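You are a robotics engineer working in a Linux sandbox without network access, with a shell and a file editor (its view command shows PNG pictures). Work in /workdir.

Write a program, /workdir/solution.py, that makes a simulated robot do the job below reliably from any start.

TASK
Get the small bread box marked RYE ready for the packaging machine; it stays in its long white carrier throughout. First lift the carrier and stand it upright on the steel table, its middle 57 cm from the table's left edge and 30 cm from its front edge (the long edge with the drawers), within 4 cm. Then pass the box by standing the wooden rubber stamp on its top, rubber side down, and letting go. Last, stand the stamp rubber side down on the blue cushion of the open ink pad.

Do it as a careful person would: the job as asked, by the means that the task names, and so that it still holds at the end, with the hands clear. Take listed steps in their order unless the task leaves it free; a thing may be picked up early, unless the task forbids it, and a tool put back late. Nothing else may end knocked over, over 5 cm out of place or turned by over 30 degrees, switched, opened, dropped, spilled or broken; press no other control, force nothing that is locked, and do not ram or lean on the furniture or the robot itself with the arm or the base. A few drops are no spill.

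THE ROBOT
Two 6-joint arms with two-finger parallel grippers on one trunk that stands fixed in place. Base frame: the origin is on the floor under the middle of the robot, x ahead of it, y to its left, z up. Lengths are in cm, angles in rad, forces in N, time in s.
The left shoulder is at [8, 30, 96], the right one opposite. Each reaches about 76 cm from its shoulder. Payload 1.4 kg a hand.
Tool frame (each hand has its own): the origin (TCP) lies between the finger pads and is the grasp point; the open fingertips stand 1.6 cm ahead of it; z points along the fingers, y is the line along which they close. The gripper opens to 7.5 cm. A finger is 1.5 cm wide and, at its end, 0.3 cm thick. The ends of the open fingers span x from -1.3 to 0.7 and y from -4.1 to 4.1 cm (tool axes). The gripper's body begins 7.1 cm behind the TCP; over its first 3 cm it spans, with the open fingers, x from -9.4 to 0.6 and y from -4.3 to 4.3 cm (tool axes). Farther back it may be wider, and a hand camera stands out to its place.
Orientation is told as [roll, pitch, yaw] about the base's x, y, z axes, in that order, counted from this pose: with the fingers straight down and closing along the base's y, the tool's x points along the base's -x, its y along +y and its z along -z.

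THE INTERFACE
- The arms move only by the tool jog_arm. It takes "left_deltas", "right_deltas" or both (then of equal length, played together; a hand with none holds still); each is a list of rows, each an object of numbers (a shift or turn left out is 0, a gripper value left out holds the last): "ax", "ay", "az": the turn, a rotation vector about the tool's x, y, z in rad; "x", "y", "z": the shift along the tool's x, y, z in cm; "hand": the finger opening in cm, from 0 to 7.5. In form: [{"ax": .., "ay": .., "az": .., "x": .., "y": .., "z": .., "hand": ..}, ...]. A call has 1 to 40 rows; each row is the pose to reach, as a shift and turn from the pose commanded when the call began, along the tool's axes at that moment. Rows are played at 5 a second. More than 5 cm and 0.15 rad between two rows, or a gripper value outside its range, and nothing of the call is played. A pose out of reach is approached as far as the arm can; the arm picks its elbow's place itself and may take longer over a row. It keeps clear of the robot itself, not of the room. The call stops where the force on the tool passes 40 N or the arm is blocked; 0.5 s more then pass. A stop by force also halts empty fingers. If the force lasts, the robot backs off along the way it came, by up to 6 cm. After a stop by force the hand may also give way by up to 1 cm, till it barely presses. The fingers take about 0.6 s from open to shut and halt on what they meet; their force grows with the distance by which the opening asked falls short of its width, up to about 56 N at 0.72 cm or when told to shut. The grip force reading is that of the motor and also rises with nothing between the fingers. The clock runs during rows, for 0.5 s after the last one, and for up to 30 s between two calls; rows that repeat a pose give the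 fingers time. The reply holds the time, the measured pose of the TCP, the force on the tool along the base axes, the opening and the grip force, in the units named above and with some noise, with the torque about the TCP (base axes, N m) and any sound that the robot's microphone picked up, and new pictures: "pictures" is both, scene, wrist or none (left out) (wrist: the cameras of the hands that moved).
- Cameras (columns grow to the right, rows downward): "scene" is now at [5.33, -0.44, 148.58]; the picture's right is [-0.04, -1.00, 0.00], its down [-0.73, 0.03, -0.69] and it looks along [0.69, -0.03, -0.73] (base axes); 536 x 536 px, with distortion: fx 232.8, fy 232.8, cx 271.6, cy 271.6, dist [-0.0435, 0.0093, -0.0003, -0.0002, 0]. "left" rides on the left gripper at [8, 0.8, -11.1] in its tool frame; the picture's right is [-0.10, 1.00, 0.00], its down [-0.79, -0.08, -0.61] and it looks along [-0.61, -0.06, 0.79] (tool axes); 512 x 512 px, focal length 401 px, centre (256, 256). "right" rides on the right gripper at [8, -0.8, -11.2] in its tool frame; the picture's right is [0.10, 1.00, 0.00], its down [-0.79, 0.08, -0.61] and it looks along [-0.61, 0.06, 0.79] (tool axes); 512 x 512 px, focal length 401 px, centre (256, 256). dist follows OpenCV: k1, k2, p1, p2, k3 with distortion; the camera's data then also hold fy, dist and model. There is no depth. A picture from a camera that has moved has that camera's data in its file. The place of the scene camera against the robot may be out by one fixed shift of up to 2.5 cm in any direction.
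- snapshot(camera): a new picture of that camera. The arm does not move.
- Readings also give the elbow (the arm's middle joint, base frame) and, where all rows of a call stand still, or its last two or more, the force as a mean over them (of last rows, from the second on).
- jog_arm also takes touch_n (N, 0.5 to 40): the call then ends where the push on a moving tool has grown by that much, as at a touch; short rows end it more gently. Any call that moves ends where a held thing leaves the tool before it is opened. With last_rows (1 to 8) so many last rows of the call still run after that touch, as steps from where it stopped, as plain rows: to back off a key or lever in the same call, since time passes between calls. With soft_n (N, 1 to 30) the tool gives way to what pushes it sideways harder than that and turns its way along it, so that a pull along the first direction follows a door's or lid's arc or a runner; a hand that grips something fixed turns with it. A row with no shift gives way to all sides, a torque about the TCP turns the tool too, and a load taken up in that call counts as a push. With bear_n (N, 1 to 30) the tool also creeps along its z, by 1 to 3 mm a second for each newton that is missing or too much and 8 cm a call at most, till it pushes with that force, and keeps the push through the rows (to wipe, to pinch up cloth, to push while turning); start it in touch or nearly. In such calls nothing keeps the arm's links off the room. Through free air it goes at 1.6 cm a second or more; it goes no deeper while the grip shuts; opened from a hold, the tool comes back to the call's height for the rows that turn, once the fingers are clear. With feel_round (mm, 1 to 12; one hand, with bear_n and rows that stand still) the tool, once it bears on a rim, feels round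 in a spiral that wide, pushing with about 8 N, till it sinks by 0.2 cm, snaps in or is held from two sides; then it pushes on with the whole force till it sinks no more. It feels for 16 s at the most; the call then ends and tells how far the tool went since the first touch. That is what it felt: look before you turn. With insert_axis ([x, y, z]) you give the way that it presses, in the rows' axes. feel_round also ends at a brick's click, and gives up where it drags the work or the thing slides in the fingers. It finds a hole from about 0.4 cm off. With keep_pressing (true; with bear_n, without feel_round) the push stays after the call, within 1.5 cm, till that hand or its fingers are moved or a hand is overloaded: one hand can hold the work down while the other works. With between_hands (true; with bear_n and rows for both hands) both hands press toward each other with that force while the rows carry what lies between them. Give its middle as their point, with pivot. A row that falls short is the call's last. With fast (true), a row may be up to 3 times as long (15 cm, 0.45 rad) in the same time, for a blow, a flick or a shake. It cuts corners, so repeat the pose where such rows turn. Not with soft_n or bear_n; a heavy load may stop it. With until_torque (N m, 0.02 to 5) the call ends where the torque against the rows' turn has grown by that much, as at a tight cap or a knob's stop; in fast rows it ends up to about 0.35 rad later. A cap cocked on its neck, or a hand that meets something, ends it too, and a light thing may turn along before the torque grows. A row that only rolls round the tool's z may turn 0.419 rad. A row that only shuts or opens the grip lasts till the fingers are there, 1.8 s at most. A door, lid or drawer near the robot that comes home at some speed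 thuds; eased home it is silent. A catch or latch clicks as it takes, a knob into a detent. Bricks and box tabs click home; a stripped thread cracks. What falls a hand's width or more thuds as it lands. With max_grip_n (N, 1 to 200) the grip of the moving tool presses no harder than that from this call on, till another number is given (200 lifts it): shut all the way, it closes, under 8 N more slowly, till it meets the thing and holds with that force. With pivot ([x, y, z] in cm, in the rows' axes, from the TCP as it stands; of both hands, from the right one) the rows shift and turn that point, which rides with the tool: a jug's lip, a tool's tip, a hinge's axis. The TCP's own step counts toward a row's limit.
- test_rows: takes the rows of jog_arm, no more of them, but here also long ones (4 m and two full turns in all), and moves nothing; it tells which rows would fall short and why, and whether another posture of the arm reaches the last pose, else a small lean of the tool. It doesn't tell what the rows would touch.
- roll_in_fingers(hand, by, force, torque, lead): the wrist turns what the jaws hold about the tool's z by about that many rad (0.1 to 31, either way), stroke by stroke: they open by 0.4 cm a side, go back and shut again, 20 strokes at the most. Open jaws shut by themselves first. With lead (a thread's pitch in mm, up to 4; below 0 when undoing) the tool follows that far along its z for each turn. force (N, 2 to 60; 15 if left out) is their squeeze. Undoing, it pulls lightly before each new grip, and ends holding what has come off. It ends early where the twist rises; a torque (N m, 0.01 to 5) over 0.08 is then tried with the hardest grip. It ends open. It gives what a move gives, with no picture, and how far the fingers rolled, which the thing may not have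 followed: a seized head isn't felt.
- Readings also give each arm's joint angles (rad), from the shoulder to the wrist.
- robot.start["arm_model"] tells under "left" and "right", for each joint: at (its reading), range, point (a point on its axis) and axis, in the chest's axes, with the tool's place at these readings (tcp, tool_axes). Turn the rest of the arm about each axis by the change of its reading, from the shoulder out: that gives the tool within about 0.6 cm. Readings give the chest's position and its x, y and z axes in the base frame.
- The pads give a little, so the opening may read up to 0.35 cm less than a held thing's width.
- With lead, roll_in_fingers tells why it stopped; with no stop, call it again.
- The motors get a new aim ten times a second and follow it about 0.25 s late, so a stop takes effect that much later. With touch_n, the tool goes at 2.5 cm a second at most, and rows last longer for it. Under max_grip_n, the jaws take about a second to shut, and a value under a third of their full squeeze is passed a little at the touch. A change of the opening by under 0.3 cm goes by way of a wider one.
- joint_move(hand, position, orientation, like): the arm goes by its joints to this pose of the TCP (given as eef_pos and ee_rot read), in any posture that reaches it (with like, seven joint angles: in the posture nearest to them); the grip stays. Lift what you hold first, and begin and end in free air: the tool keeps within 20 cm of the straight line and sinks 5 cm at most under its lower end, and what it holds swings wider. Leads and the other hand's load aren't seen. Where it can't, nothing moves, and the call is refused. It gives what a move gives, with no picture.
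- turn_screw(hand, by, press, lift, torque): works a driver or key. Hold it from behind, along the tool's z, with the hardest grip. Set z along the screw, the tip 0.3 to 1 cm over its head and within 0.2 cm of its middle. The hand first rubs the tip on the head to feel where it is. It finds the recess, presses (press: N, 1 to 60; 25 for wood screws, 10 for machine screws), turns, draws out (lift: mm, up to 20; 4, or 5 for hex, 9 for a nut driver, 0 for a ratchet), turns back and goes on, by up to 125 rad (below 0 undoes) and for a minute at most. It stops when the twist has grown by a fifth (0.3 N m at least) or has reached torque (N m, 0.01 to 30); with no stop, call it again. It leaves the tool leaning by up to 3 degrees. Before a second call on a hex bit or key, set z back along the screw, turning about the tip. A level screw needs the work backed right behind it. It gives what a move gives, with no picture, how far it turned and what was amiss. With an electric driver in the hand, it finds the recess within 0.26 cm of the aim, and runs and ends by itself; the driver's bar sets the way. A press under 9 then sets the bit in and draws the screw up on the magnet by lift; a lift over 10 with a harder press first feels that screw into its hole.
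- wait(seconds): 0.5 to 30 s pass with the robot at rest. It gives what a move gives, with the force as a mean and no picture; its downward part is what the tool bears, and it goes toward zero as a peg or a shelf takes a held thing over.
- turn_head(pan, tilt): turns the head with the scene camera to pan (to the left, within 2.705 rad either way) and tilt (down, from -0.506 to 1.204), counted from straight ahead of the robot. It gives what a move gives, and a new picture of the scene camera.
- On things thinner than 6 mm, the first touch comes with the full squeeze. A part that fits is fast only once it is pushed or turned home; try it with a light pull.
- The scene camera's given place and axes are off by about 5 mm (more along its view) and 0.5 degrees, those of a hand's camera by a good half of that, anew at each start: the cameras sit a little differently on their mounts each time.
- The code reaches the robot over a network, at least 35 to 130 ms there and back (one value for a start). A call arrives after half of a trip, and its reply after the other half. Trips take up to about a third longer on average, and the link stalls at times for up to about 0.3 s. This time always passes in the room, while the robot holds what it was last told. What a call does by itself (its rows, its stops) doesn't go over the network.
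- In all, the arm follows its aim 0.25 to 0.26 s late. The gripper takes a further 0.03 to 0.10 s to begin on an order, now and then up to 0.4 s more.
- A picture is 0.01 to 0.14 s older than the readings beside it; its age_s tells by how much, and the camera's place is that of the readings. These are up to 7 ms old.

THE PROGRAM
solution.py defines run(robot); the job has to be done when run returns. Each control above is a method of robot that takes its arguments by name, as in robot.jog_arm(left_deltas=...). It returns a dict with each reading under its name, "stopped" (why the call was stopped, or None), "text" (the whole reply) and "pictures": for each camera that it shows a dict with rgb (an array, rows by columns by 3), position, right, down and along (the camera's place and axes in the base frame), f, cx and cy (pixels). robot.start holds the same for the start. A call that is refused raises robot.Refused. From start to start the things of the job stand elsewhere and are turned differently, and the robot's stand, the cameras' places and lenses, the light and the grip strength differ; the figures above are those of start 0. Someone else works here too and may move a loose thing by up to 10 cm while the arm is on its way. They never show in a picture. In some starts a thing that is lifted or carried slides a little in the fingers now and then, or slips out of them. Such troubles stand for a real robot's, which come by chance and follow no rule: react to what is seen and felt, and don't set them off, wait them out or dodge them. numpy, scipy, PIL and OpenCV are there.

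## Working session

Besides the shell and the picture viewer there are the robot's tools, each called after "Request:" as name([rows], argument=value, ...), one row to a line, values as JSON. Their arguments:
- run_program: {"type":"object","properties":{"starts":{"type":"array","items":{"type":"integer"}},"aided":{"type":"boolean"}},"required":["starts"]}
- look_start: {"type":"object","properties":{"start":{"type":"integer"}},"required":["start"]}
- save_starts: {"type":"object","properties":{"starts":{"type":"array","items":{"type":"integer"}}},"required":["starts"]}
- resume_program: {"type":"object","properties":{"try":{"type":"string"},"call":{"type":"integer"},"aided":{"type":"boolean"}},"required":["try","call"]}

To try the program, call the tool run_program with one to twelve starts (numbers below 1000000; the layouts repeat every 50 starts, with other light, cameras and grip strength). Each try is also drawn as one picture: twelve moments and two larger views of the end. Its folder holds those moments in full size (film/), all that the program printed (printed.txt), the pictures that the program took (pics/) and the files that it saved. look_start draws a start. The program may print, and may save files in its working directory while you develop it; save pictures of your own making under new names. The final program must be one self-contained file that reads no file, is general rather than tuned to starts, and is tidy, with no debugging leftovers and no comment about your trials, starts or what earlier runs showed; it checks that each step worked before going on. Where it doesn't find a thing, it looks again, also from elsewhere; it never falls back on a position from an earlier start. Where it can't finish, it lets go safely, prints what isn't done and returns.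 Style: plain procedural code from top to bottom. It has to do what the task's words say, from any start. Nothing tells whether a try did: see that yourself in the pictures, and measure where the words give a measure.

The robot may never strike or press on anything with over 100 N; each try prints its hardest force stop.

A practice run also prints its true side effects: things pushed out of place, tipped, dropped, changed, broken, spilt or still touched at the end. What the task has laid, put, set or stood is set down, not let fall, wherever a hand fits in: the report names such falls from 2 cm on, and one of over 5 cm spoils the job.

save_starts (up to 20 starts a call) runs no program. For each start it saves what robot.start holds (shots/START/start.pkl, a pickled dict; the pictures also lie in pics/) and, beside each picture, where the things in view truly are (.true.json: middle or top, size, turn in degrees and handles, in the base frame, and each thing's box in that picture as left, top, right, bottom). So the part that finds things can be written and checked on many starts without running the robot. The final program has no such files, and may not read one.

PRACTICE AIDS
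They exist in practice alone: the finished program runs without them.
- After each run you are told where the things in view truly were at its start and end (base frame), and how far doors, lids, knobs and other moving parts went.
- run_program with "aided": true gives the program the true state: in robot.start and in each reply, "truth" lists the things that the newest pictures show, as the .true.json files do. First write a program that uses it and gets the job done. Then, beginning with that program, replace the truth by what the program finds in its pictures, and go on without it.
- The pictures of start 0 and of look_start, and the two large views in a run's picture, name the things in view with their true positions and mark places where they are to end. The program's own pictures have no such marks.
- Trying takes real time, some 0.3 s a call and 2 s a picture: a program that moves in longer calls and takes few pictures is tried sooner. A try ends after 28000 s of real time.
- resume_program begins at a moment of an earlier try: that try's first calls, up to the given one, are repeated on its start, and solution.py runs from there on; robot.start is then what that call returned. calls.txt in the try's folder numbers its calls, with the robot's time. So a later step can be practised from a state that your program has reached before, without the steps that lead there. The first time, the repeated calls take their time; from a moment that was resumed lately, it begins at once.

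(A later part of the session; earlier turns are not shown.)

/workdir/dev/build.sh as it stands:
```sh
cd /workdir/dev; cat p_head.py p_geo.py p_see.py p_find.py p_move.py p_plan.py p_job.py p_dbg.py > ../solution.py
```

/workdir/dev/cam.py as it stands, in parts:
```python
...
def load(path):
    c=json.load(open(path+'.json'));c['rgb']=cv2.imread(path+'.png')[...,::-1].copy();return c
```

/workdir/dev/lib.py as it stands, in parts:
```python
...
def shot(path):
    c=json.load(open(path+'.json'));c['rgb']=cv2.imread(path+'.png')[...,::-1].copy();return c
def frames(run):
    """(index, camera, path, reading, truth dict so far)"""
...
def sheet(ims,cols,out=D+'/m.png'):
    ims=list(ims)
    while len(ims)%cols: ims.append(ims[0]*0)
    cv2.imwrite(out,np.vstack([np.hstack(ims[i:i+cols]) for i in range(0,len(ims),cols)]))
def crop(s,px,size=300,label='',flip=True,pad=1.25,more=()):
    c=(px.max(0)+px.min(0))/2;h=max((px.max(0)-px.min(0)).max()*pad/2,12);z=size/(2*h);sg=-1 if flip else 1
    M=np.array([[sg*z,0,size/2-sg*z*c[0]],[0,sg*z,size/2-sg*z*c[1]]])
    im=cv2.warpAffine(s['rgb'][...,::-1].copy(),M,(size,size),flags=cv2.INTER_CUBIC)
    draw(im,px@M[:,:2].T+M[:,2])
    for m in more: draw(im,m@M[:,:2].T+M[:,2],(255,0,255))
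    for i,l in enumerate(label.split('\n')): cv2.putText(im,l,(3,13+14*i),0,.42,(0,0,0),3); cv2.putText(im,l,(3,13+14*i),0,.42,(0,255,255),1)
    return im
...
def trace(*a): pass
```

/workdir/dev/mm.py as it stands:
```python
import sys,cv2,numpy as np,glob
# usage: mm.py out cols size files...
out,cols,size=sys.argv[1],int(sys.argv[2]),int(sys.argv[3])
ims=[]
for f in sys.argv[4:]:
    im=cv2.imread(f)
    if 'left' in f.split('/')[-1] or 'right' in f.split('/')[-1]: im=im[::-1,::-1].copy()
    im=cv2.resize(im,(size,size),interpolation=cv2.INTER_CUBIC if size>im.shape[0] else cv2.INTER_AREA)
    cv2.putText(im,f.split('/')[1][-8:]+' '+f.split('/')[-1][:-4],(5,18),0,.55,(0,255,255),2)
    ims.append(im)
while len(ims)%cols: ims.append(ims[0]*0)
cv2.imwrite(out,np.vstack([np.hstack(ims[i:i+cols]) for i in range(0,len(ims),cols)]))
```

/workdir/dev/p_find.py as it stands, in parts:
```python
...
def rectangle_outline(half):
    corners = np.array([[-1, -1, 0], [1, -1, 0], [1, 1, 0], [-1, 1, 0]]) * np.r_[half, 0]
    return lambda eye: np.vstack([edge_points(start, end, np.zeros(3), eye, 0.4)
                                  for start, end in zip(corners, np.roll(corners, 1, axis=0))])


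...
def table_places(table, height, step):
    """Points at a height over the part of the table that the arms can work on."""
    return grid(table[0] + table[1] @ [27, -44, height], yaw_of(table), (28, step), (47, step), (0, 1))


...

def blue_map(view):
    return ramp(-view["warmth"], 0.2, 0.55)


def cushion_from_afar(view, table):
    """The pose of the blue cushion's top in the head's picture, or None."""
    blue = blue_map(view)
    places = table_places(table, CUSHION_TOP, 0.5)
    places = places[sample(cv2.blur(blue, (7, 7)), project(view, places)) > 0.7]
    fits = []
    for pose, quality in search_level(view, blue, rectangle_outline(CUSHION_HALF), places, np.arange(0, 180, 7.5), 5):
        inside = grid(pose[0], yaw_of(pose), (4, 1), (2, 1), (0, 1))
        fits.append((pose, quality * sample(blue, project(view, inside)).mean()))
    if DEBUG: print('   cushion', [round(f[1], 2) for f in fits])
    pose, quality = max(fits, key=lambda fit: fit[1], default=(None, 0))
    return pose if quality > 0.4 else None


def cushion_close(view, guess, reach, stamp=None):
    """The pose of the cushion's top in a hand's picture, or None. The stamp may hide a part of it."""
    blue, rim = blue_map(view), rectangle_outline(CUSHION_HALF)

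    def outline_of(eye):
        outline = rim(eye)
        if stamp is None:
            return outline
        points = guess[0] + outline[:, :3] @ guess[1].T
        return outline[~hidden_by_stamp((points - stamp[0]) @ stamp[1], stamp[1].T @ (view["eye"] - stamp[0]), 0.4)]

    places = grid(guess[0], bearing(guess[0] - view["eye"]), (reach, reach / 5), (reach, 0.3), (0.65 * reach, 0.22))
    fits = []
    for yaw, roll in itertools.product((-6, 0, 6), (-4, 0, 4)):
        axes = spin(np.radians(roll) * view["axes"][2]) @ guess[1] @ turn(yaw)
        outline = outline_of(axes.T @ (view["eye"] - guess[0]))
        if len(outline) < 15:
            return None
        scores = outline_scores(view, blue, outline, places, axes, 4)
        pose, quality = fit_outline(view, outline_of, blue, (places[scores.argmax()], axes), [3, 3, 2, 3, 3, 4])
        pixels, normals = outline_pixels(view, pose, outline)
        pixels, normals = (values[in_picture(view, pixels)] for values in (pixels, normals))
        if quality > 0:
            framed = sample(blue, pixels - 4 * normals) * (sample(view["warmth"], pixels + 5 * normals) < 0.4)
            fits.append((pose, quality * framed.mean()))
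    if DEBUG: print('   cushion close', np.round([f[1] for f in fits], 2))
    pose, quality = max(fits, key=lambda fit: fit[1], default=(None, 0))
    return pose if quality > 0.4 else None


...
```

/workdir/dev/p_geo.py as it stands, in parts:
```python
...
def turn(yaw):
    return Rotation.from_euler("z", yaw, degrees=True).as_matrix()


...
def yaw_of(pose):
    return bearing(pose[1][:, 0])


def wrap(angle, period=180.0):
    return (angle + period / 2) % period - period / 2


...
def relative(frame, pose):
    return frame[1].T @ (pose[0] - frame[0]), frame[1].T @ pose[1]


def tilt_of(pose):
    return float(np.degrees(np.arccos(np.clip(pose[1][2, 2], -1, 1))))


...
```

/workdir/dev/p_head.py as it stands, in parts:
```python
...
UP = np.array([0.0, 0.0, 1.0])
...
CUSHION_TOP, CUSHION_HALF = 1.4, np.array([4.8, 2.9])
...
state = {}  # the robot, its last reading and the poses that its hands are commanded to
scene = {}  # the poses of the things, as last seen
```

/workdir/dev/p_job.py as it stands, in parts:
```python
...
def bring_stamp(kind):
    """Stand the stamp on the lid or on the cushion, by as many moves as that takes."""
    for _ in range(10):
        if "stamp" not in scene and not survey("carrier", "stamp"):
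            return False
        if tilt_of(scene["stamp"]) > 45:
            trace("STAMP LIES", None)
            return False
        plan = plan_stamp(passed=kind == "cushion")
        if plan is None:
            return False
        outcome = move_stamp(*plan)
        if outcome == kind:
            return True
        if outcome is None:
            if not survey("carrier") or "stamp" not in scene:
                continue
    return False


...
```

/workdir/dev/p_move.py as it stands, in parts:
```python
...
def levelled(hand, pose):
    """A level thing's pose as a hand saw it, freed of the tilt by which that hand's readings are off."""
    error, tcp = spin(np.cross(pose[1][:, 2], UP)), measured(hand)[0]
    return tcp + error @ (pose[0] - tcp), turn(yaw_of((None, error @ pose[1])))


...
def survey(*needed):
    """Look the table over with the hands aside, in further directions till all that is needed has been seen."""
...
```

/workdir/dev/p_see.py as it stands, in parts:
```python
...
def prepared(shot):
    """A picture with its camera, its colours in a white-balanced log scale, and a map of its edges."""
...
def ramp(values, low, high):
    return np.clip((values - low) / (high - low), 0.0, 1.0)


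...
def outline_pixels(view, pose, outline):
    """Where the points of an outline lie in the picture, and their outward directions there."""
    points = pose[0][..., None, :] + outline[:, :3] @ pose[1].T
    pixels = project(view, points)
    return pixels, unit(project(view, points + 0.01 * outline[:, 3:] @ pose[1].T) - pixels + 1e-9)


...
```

```bash
cd /workdir; grep -v "^#" runs/009_start3/log.txt | cut -c1-220 | head -90
```

```text
      = walled loaf carrier [44.6, -10.1, 92.9] y0.0 t0
      = rubber stamp [40.4, 27.9, 89.9] y102.0 t0
      = ink padT [60.2, 29.2, 87.4] y96.0 tNone
      = bread block [75.0, -45.0, 91.9] yNone tNone
      = small white bread box [72.1, 31.0, 91.5] y-92.0 t0
>> survey {carrier: <45.6 -10.3 86.0 y0 t0>, lid: <46.0 -9.8 97.5 y-1 t0>, cushion: <61.3 29.2 87.4 y98 t0>, boxes: (<75.5 31.9 86.0 y-5 t0>), stamp: <41.6 28.0 86.0 y98 t0>}
>> carry plan (<67.2 -9.8 86.0 y0 t0>, {left: <-1.7 19.0 9.7 y180 t125>, right: <-1.9 -18.6 10.7 y180 t120>})
>> carrier by hands {left: <43.9 -10.2 85.2 y-4 t0>, right: <44.4 -9.1 87.0 y2 t0>}
      = walled loaf carrier [44.6, -10.0, 92.9] y0.0 t0
      = walled loaf carrier [44.6, -10.2, 94.2] y0.0 t0
>> carry None
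      = walled loaf carrier [44.6, -10.1, 95.9] y0.0 t0
>> carry None
      = walled loaf carrier [49.8, -9.8, 96.8] y0.0 t0
>> carry None
      = walled loaf carrier [55.4, -9.8, 96.9] y-1.0 t1
>> carry None
      = walled loaf carrier [60.9, -9.7, 96.8] y0.0 t0
>> carry None
      = walled loaf carrier [66.3, -9.6, 96.7] y0.0 t1
>> carry None
      = walled loaf carrier [66.4, -9.7, 94.9] y0.0 t1
>> carry None
      = walled loaf carrier [66.2, -9.7, 92.9] y0.0 t0
>> survey {carrier: <67.5 -9.8 86.0 y-0 t0>, lid: <68.2 -9.5 97.5 y-2 t0>, cushion: <61.3 29.2 87.4 y97 t0>, boxes: (<75.5 31.9 86.0 y-5 t0>), stamp: <41.6 28.0 86.0 y98 t0>}
>> stamp plan (right, lid, [66.82, -9.98, 97.5], 26, 40, 20, 12.85)
>> carrier close <67.4 -8.5 87.9 y3 t4>
>> stamp first (<40.5 30.5 88.1 y103 t2>, 0.92)
>> stamp near (<40.7 29.7 88.2 y104 t4>, 0.87)
>> stamp near (<40.8 29.9 88.0 y105 t6>, 0.84)
      = rubber stamp [40.5, 27.9, 89.9] y102.0 t0
      = rubber stamp [40.4, 27.7, 93.1] y102.0 t0
>> stamp held (<40.6 29.4 91.2 y103 t5>, 0.82)
      = rubber stamp [64.6, -9.0, 104.1] y81.0 t2
      = rubber stamp [64.6, -9.0, 104.1] y82.0 t2
>> stamp held (<65.6 -8.6 101.7 y82 t5>, 0.79)
      = rubber stamp [64.6, -9.0, 103.1] y82.0 t3
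      = rubber stamp [64.9, -8.9, 101.5] y82.0 t3
      = rubber stamp [64.8, -9.0, 101.5] y82.0 t2
>> lowered None
      = rubber stamp [64.8, -9.0, 101.6] y82.0 t3
      = rubber stamp [64.6, -8.9, 101.4] y82.0 t0
>> stamp put (<65.9 -8.5 99.4 y84 t6>, 0.84)
>> survey {carrier: <67.5 -9.8 86.0 y-0 t0>, lid: <68.1 -9.5 97.5 y-2 t0>, cushion: <61.3 29.2 87.4 y97 t0>, boxes: (<75.5 31.9 86.0 y-5 t0>)}
>> stamp plan (right, table, [43.2, -17.91, 86.0], 26, 30, 10, 7.80)
>> stamp first (<66.1 -7.9 98.9 y83 t4>, 0.88)
>> stamp near (<65.4 -8.2 99.2 y82 t5>, 0.82)
>> stamp near (<65.7 -8.1 99.0 y85 t6>, 0.78)
      = rubber stamp [64.3, -9.0, 104.6] y82.0 t0
      = rubber stamp [64.3, -9.0, 104.5] y82.0 t0
>> stamp held (<65.4 -8.2 102.1 y85 t7>, 0.83)
      = rubber stamp [42.2, -18.5, 92.0] y62.0 t2
>> stamp held (<43.1 -18.1 89.5 y65 t6>, 0.84)
      = rubber stamp [42.2, -18.5, 91.8] y62.0 t2
      = rubber stamp [42.3, -18.4, 91.0] y62.0 t2
      = rubber stamp [42.3, -18.4, 90.0] y62.0 t2
      = rubber stamp [42.9, -18.1, 90.0] y62.0 t2
>> lowered None
      = rubber stamp [43.1, -18.0, 90.0] y62.0 t3
      = rubber stamp [43.3, -18.1, 89.9] y62.0 t0
>> stamp put (<44.2 -17.2 87.8 y64 t4>, 0.89)
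>> stamp plan (left, cushion, [61.31, 29.22, 87.4], 35, -40, -10, 3.58)
>> cushion close <59.8 29.1 87.5 y93 t2>
>> stamp first (<43.2 -18.5 85.4 y61 t3>, 0.91)
>> stamp near (<43.7 -18.0 85.8 y61 t2>, 0.86)
>> stamp near (<43.6 -18.0 85.9 y61 t2>, 0.80)
      = rubber stamp [43.3, -17.9, 89.9] y62.0 t0
      = rubber stamp [43.1, -17.5, 90.7] y62.0 t2
>> stamp held (<43.3 -17.4 86.8 y62 t3>, 0.81)
      = rubber stamp [59.0, 29.0, 94.4] y94.0 t1
>> stamp held (<59.6 29.2 90.5 y90 t4>, 0.68)
      = rubber stamp [59.2, 29.5, 94.5] y97.0 t1
      = rubber stamp [59.1, 29.2, 93.5] y97.0 t1
      = rubber stamp [59.2, 29.1, 92.4] y97.0 t1
      = rubber stamp [59.2, 29.1, 91.4] y97.0 t1
      = rubber stamp [59.7, 29.1, 91.4] y97.0 t1
>> lowered None
      = rubber stamp [59.8, 29.1, 91.4] y97.0 t1
      = rubber stamp [59.9, 29.1, 91.3] y97.0 t0
>> stamp put (<60.6 29.0 87.2 y95 t1>, 0.85)
>> stamp plan (left, cushion, [61.31, 29.22, 87.4], 35, 0, 0, 3.30)
>> cushion close None
>> cushion close None
>> cushion close None
>> survey {carrier: <67.5 -9.8 86.0 y-0 t0>, lid: <68.1 -9.6 97.5 y-1 t0>, boxes: (<74.2 31.5 86.0 y-3 t0>)}
>> stamp plan (left, cushion, [61.31, 29.22, 87.4], 35, 0, 0, 3.30)
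>> cushion close None
>> cushion close <60.0 29.1 87.4 y94 t2>
>> stamp first (<60.4 28.6 86.9 y96 t2>, 0.82)
>> stamp near (<60.5 29.0 87.2 y95 t2>, 0.84)
```

View /workdir/runs/009_start3/film.png

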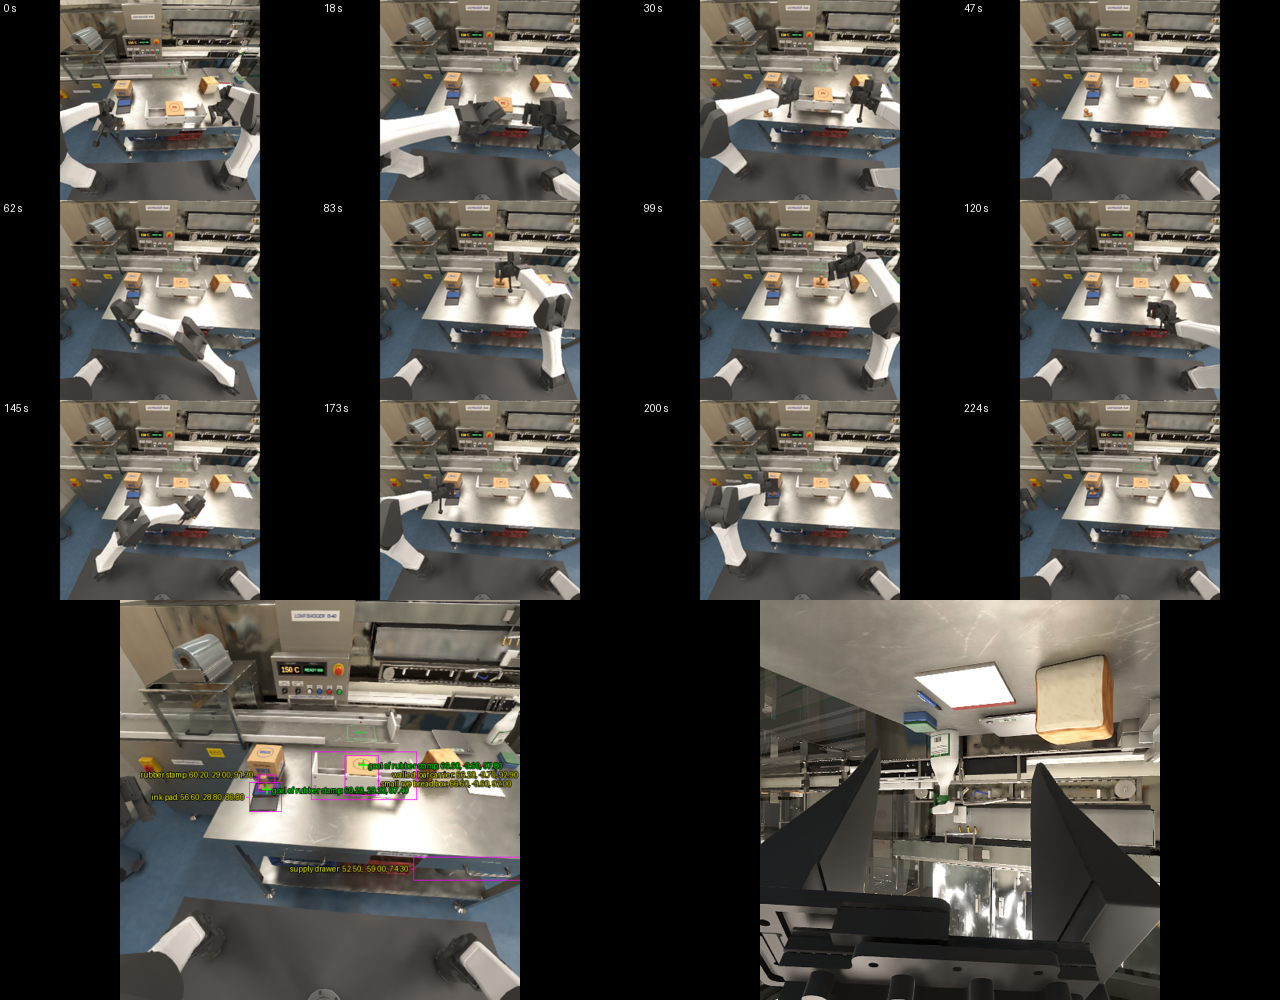

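```bash
cd /workdir; grep -v "^#" runs/009_start3/log.txt | cut -c1-220 | tail -n +91; grep -n "snapshot" runs/009_start3/log.txt | tail -14; ls runs/009_start3/pics/*.png | tail -14; python3 dev/mm.py dev/m.png 4 400 $(ls runs/009_start3/pics/*left.png | tail -n 13 | head -12)
```

```text
>> stamp near (<60.5 29.4 87.3 y96 t1>, 0.85)
>> stamp near (<60.5 29.4 87.3 y96 t1>, 0.86)
      = rubber stamp [59.9, 29.2, 91.3] y97.0 t0
      = rubber stamp [59.7, 29.2, 93.7] y97.0 t1
>> stamp held (<60.4 29.5 89.7 y95 t1>, 0.82)
      = rubber stamp [59.2, 29.1, 93.7] y96.0 t0
>> stamp held (<59.7 29.3 89.7 y95 t1>, 0.84)
      = rubber stamp [59.1, 29.0, 93.4] y95.0 t1
      = rubber stamp [59.4, 29.0, 93.6] y95.0 t1
      = rubber stamp [59.4, 29.0, 92.4] y95.0 t1
      = rubber stamp [59.4, 29.0, 91.4] y95.0 t1
      = rubber stamp [59.9, 29.0, 91.3] y95.0 t2
>> lowered None
      = rubber stamp [60.0, 29.0, 91.4] y95.0 t2
      = rubber stamp [60.2, 29.0, 91.3] y95.0 t0
>> stamp put (<60.9 28.8 87.1 y90 t2>, 0.81)
>> on cushion ([-0.25, -0.57, -0.1], -3.99, -0.24, [-1.56, -0.74])
175:#86 snapshot ['left']
193:#95 snapshot ['left']
197:#97 snapshot ['left']
200:#99 snapshot ['left']
203:#101 snapshot ['left']
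210:#105 snapshot ['left']
213:#107 snapshot ['left']
216:#109 snapshot ['left']
219:#111 snapshot ['left']
225:#116 snapshot ['left']
229:#119 snapshot ['left']
235:#122 snapshot ['left']
239:#124 snapshot ['left']
257:#133 snapshot ['left']
runs/009_start3/pics/117_left.png
runs/009_start3/pics/119_left.png
runs/009_start3/pics/121_left.png
runs/009_start3/pics/124_left.png
runs/009_start3/pics/126_scene.png
runs/009_start3/pics/128_left.png
runs/009_start3/pics/131_left.png
runs/009_start3/pics/133_left.png
runs/009_start3/pics/135_left.png
runs/009_start3/pics/141_left.png
runs/009_start3/pics/144_left.png
runs/009_start3/pics/147_left.png
runs/009_start3/pics/149_left.png
runs/009_start3/pics/159_left.png
```

View /workdir/dev/m.png

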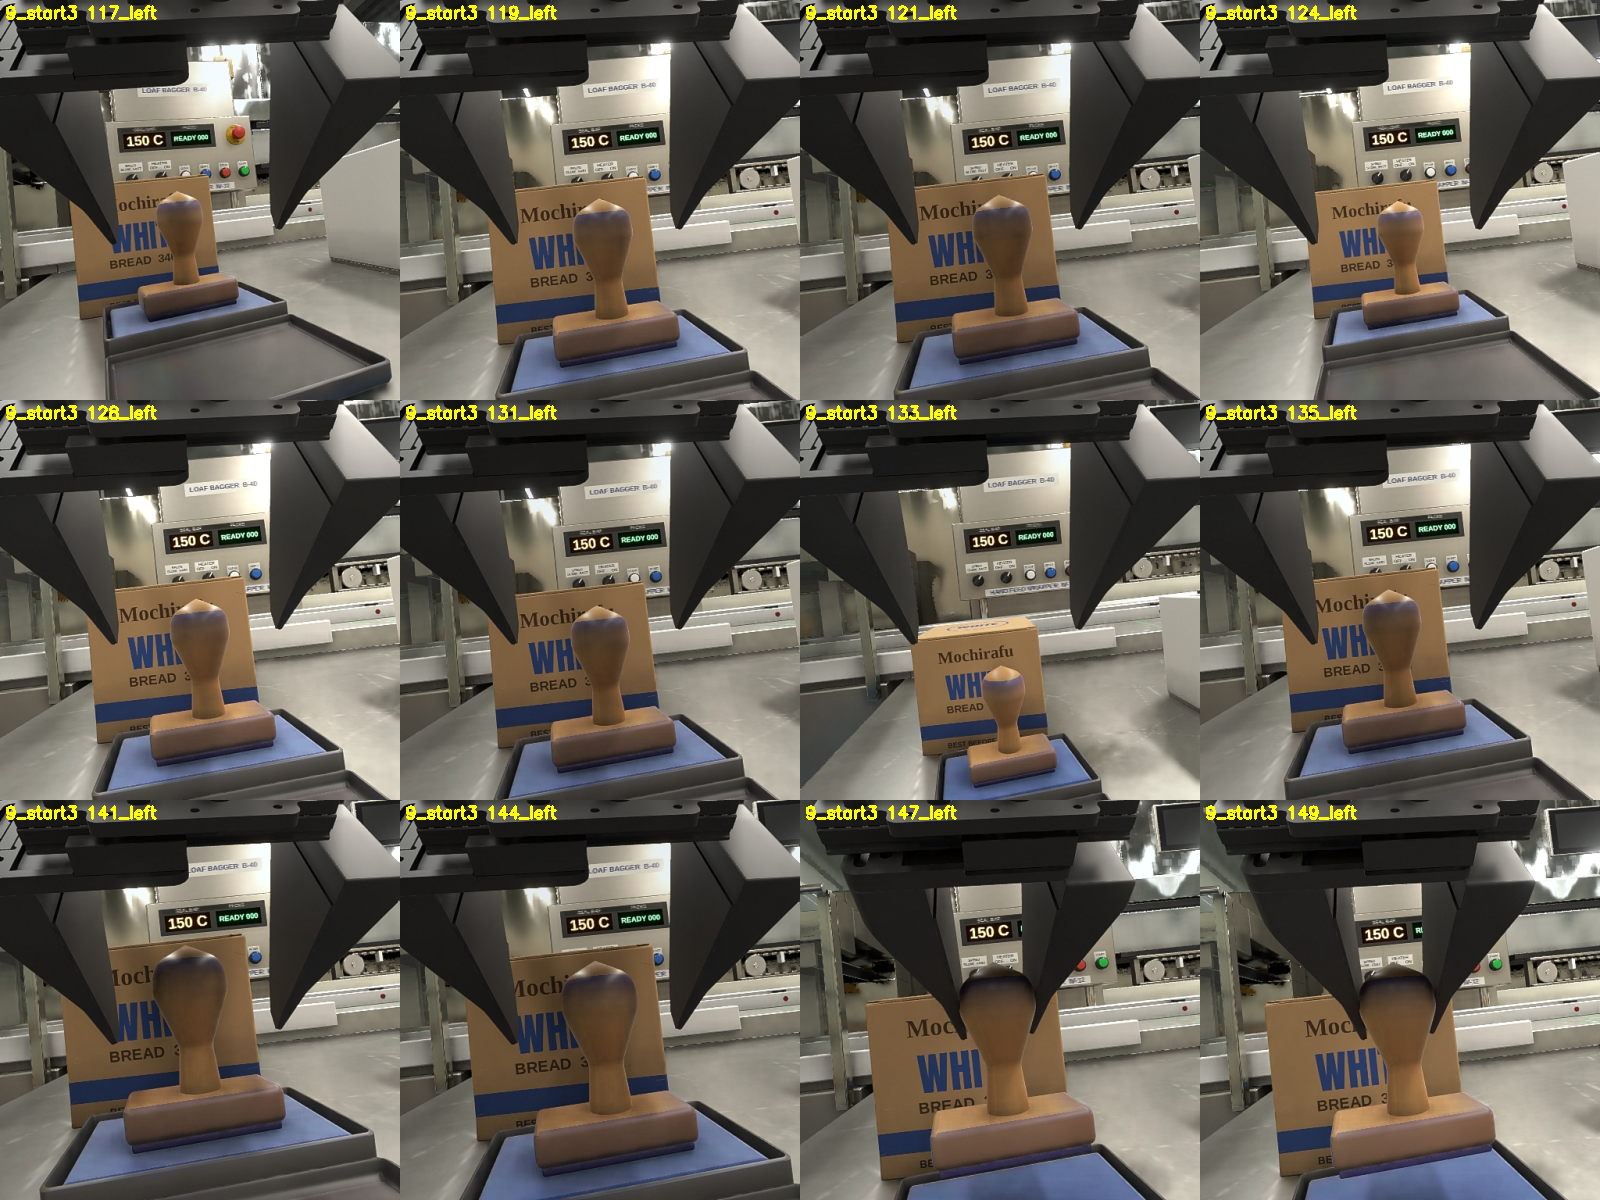

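```bash
cd /workdir/dev; cat >> lib.py <<'E'
def rundir(n): return sorted(glob.glob('/workdir/runs/%03d_*'%int(n)))[0] if str(n).isdigit() else n
def events(run):
    """trace entries with the latest picture: (call, name, value, frame)"""
    F=frames(run);out=[]
    for i,name,val in pickle.load(open(run+'/trace.pkl','rb')):
        f=[x for x in F if x[0]<=i]
        out.append((i,name,val,f[-1] if f else None))
    return out
E
cat > t_onc.py <<'E'
from lib import *
ims=[]
for run in map(rundir,sys.argv[1:]):
    cush=None;kind=None
    for i,name,val,f in events(run):
        if name=='stamp plan': kind=val[1];hand=val[0]
        if name=='cushion close' and val: cush=val
        if name=='stamp put' and kind=='cushion':
            s=shot(f[2]);v=prepared(s);state['reading']=f[3];st=val[0]
            t0=time.time();c=cushion_close(v,levelled(hand,cush),2.0,st);dt=time.time()-t0
            T=f[4];a=T['rubber stamp'];b=T['ink padT'];rel=turn(-b['yaw'])@(np.array(a['centre'])-b['top'])
            print(run[-12:],i,'true',rel[:2].round(2),wrap(a['yaw']-b['yaw']),'%.1fs'%dt, c and fmt(relative(c,st)))
            px=outline_pixels(v,c or cush,rectangle_outline(CUSHION_HALF)(UP))[0]
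            ims.append(crop(s,px,400,'%s %d'%(run[-12:],i)))
            ims.append(crop({'rgb':(np.dstack([blue_map(v)]*3)*255).astype(np.uint8)},px,400))
sheet(ims,4)
E
cat >> lib.py <<'E'
def fmt(x): return '<%.2f %.2f %.2f y%.0f t%.0f>' % (*x[0], yaw_of(x), tilt_of(x))
E
DEBUG=1 python3 t_onc.py 9
```

```text
   cushion close [0.36 0.27 0.16 0.27 0.35 0.12 0.26 0.35 0.2 ]
s/009_start3 95 true [-0.07  0.31] 1.0 0.7s None
   cushion close [0.45 0.45 0.25 0.45 0.45 0.16 0.31 0.44 0.44]
s/009_start3 133 true [-0.2   0.02] -1.0 0.6s <-0.32 -1.01 -0.24 y-4 t2>
```

View /workdir/dev/m.png

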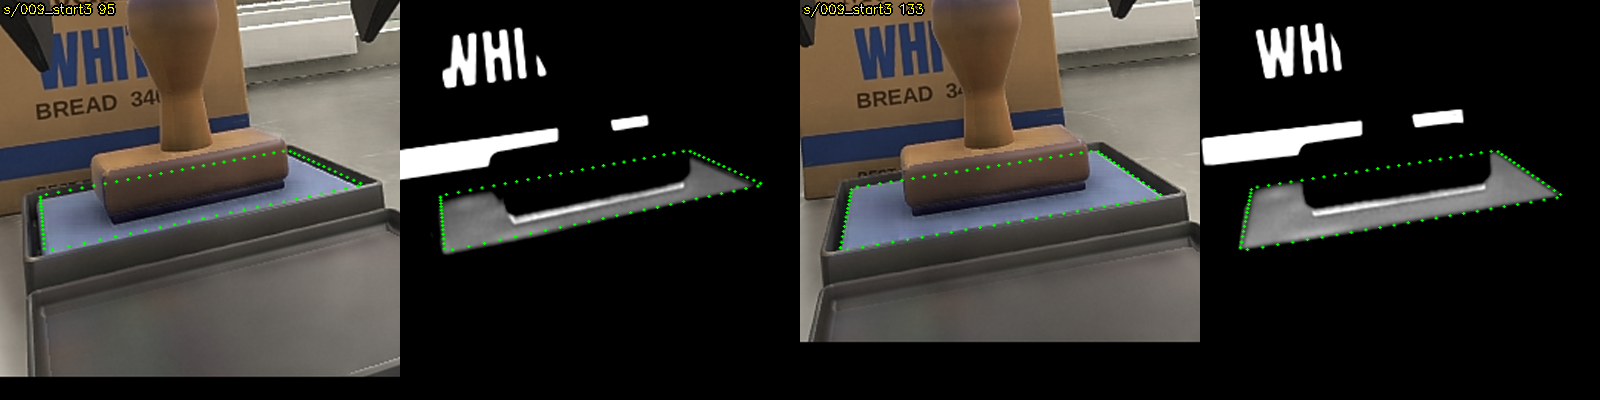

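```bash
cd /workdir/dev; python3 - <<'E'
s=open('p_find.py').read()
s=s.replace("""def blue_map(view):
    return ramp(-view["warmth"], 0.2, 0.55)


""","")
s=s.replace("""    blue = blue_map(view)
    places = table_places(table, CUSHION_TOP""","""    blue = ramp(-view["warmth"], 0.2, 0.55)
    places = table_places(table, CUSHION_TOP""")
s=s.replace("""blue, rim = blue_map(view), rect""","""blue, rim = ramp(-view["warmth"], 0.12, 0.32), rect""")
open('p_find.py','w').write(s)
s=open('p_job.py').read()
s=s.replace("""        if outcome is None:
            if not survey("carrier") or "stamp" not in scene:
                continue
""","""        if outcome is None:
            scene.pop("stamp", None)
""")
open('p_job.py','w').write(s)
E
sed -i "s/blue_map(v)/ramp(-v['warmth'],.12,.32)/" t_onc.py; DEBUG=1 python3 t_onc.py 9; bash build.sh
```

```text
   cushion close [0.87 0.88 0.3  0.88 0.87 0.3  0.86 0.85 0.55]
s/009_start3 95 true [-0.07  0.31] 1.0 0.6s <-0.28 -0.87 -0.24 y1 t1>
   cushion close [0.92 0.92 0.53 0.92 0.92 0.92 0.92 0.92 0.91]
s/009_start3 133 true [-0.2   0.02] -1.0 0.6s <-0.32 -1.07 -0.25 y-4 t2>
```

Request:
run_program(starts=[0,1,2,4,5,6], aided=true)

```text
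start 0: the program ran to its end; ended at 194 s after 125 calls; force stops 0; side effects: none; picture: runs/010_start0/film.png
truly, at the start (base frame, cm): walled loaf carrier middle [54.5, -15.4, 92.9], turned 0.0 degrees; buffer table top [80.0, -39.0, 86.0], turned -90.0 degrees; rubber stamp middle [51.5, 11.6, 89.9], turned -143.0 degrees; small rye bread box middle [55.0, -15.3, 92.0], turned -90.0 degrees; ink pad top [66.2, 26.2, 87.4], turned 79.0 degrees; ink pad middle [62.6, 26.9, 86.8], turned 79.0 degrees; tool drawer middle [57.5, -4.0, 74.3], slid to 0.0 (shut 0.0, open 36.0); small white bread box middle [82.0, 25.7, 91.5], turned -92.0 degrees
truly, at the end (base frame, cm): walled loaf carrier middle [69.4, -23.1, 92.9], turned 4.0 degrees; buffer table top [80.0, -39.0, 86.0], turned -90.0 degrees; rubber stamp middle [65.6, 26.1, 91.3], turned -102.0 degrees; small rye bread box middle [69.9, -23.0, 92.0], turned -86.0 degrees; ink pad top [66.2, 26.2, 87.4], turned 79.0 degrees
truly, parts that move: tool drawer slides from 0 (shut) to 360 (open) mm: 0 at the start, 0 to 0 on the way, 0 at the end; supply drawer slides from 0 (shut) to 360 (open) mm: 0 at the start, 0 to 0 on the way, 0 at the end; feed pusher slides from 0 (shut) to 1280 (open) mm: 0 at the start, 0 to 0 on the way, 0 at the end; tunnel guard lid turns from 0 (shut) to 195 (open) degrees: -0 at the start, -0 to -0 on the way, -0 at the end
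Done.

start 1: the program ran to its end; ended at 134 s after 81 calls; force stops 0; side effects: box was pushed out of place; picture: runs/010_start1/film.png
truly, at the start (base frame, cm): walled loaf carrier middle [58.2, -15.1, 92.9], turned 0.0 degrees; buffer table top [90.0, -29.0, 86.0], turned -90.0 degrees; rubber stamp middle [55.0, 20.2, 89.9], turned -166.0 degrees; small rye bread box middle [58.7, -15.0, 92.0], turned -90.0 degrees; ink pad top [72.4, 24.5, 87.4], turned 176.0 degrees; ink pad middle [72.2, 20.9, 86.8], turned 176.0 degrees; tool drawer middle [67.5, 6.0, 74.3], slid to 0.0 (shut 0.0, open 36.0)
truly, at the end (base frame, cm): walled loaf carrier middle [74.5, -12.8, 92.9], turned 15.0 degrees; rubber stamp middle [78.7, -17.0, 101.4], turned 170.0 degrees; small rye bread box middle [77.1, -21.5, 92.0], turned -80.0 degrees; ink pad top [72.4, 24.5, 87.4], turned 176.0 degrees
truly, parts that move: tool drawer slides from 0 (shut) to 360 (open) mm: 0 at the start, 0 to 0 on the way, 0 at the end; supply drawer slides from 0 (shut) to 360 (open) mm: 0 at the start, 0 to 0 on the way, 0 at the end; feed pusher slides from 0 (shut) to 1280 (open) mm: 0 at the start, 0 to 0 on the way, 0 at the end
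Not done: the stamp is not on the ink pad

start 2: the program ran to its end; ended at 167 s after 98 calls; force stops 0; side effects: none; picture: runs/010_start2/film.png
truly, at the start (base frame, cm): walled loaf carrier middle [51.0, -15.1, 92.9], turned 0.0 degrees; buffer table top [80.0, -29.0, 86.0], turned -90.0 degrees; rubber stamp middle [43.5, 13.5, 89.9], turned -169.0 degrees; small rye bread box middle [51.5, -15.0, 92.0], turned -90.0 degrees; ink pad top [62.8, 23.0, 87.4], turned 41.0 degrees; ink pad middle [60.4, 25.7, 86.8], turned 41.0 degrees; tool drawer middle [57.5, 6.0, 74.3], slid to 0.0 (shut 0.0, open 36.0); small white bread box middle [78.5, 26.0, 91.5], turned -92.0 degrees
truly, at the end (base frame, cm): walled loaf carrier middle [70.5, -13.9, 92.9], turned 0.0 degrees; buffer table top [80.0, -29.0, 86.0], turned -90.0 degrees; rubber stamp middle [62.3, 22.4, 91.3], turned -142.0 degrees; small rye bread box middle [71.0, -13.8, 92.0], turned -90.0 degrees; ink pad top [62.8, 23.0, 87.4], turned 41.0 degrees
truly, parts that move: tool drawer slides from 0 (shut) to 360 (open) mm: 0 at the start, 0 to 0 on the way, 0 at the end; supply drawer slides from 0 (shut) to 360 (open) mm: 0 at the start, 0 to 0 on the way, 0 at the end; feed pusher slides from 0 (shut) to 1280 (open) mm: 0 at the start, 0 to 0 on the way, 0 at the end
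Done.

start 4: the program ran to its end; ended at 169 s after 104 calls; force stops 0; side effects: none; picture: runs/010_start4/film.png
truly, at the start (base frame, cm): walled loaf carrier middle [49.5, -4.2, 92.9], turned 0.0 degrees; buffer table top [75.0, -24.0, 86.0], turned -90.0 degrees; rubber stamp middle [40.5, 27.9, 89.9], turned 60.0 degrees; small rye bread box middle [50.0, -4.1, 92.0], turned -90.0 degrees; ink pad top [71.1, 22.8, 87.4], turned 179.0 degrees; tool drawer middle [52.5, 11.0, 74.3], slid to 0.0 (shut 0.0, open 36.0); supply drawer middle [52.5, -59.0, 74.3], slid to 0.0 (shut 0.0, open 36.0); bread block middle [75.0, -45.0, 91.9]; ink pad middle [71.0, 19.2, 86.8], turned 179.0 degrees
truly, at the end (base frame, cm): walled loaf carrier middle [65.8, -9.8, 92.9], turned 0.0 degrees; buffer table top [75.0, -24.0, 86.0], turned -90.0 degrees; rubber stamp middle [69.9, 23.7, 91.3], turned -3.0 degrees; small rye bread box middle [66.3, -9.6, 92.0], turned -90.0 degrees; ink pad top [71.1, 22.8, 87.4], turned 179.0 degrees
truly, parts that move: tool drawer slides from 0 (shut) to 360 (open) mm: 0 at the start, 0 to 0 on the way, 0 at the end; supply drawer slides from 0 (shut) to 360 (open) mm: 0 at the start, 0 to 0 on the way, 0 at the end; feed pusher slides from 0 (shut) to 1280 (open) mm: 0 at the start, 0 to 0 on the way, 0 at the end
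Done.

start 5: the program ran to its end; ended at 161 s after 93 calls; force stops 0; side effects: none; picture: runs/010_start5/film.png
truly, at the start (base frame, cm): walled loaf carrier middle [54.5, -16.2, 92.9], turned 0.0 degrees; buffer table top [80.0, -39.0, 86.0], turned -90.0 degrees; rubber stamp middle [47.2, 17.5, 89.9], turned 154.0 degrees; small rye bread box middle [55.0, -16.1, 92.0], turned -90.0 degrees; ink pad top [66.6, 11.4, 87.4], turned 72.0 degrees; ink pad middle [63.2, 12.5, 86.8], turned 72.0 degrees; tool drawer middle [57.5, -4.0, 74.3], slid to 0.0 (shut 0.0, open 36.0); small white bread box middle [82.0, 24.9, 91.5], turned -92.0 degrees
truly, at the end (base frame, cm): walled loaf carrier middle [69.9, -23.7, 92.9], turned 0.0 degrees; buffer table top [80.0, -39.0, 86.0], turned -90.0 degrees; rubber stamp middle [65.9, 11.3, 91.3], turned -109.0 degrees; small rye bread box middle [70.4, -23.6, 92.0], turned -90.0 degrees; ink pad top [66.6, 11.4, 87.4], turned 72.0 degrees
truly, parts that move: tool drawer slides from 0 (shut) to 360 (open) mm: 0 at the start, 0 to 0 on the way, 0 at the end; supply drawer slides from 0 (shut) to 360 (open) mm: 0 at the start, 0 to 0 on the way, 0 at the end; feed pusher slides from 0 (shut) to 1280 (open) mm: 0 at the start, 0 to 0 on the way, 0 at the end
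Done.

start 6: the program ran to its end; ended at 128 s after 69 calls; force stops 0; side effects: none; picture: runs/010_start6/film.png
truly, at the start (base frame, cm): walled loaf carrier middle [49.5, 1.3, 92.9], turned 0.0 degrees; buffer table top [75.0, -19.0, 86.0], turned -90.0 degrees; rubber stamp middle [40.4, 36.4, 89.9], turned 103.0 degrees; small rye bread box middle [50.0, 1.4, 92.0], turned -90.0 degrees; tool drawer middle [52.5, 16.0, 74.3], slid to 0.0 (shut 0.0, open 36.0); supply drawer middle [52.5, -54.0, 74.3], slid to 0.0 (shut 0.0, open 36.0); ink pad middle [58.9, 38.7, 86.8], turned 91.0 degrees; bread block middle [75.0, -40.0, 91.9]
truly, at the end (base frame, cm): walled loaf carrier middle [66.2, -5.0, 92.9], turned 0.0 degrees; buffer table top [75.0, -19.0, 86.0], turned -90.0 degrees; rubber stamp middle [62.4, 38.4, 91.3], turned 89.0 degrees; small rye bread box middle [66.7, -4.8, 92.0], turned -90.0 degrees; ink pad top [62.5, 38.7, 87.4], turned 91.0 degrees; ink pad middle [58.9, 38.7, 86.8], turned 91.0 degrees; supply drawer middle [52.5, -54.0, 74.3], slid to 0.0 (shut 0.0, open 36.0)
truly, parts that move: tool drawer slides from 0 (shut) to 360 (open) mm: 0 at the start, 0 to 0 on the way, 0 at the end; supply drawer slides from 0 (shut) to 360 (open) mm: 0 at the start, 0 to 0 on the way, 0 at the end; feed pusher slides from 0 (shut) to 1280 (open) mm: 0 at the start, 0 to 0 on the way, 0 at the end
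Done.
```

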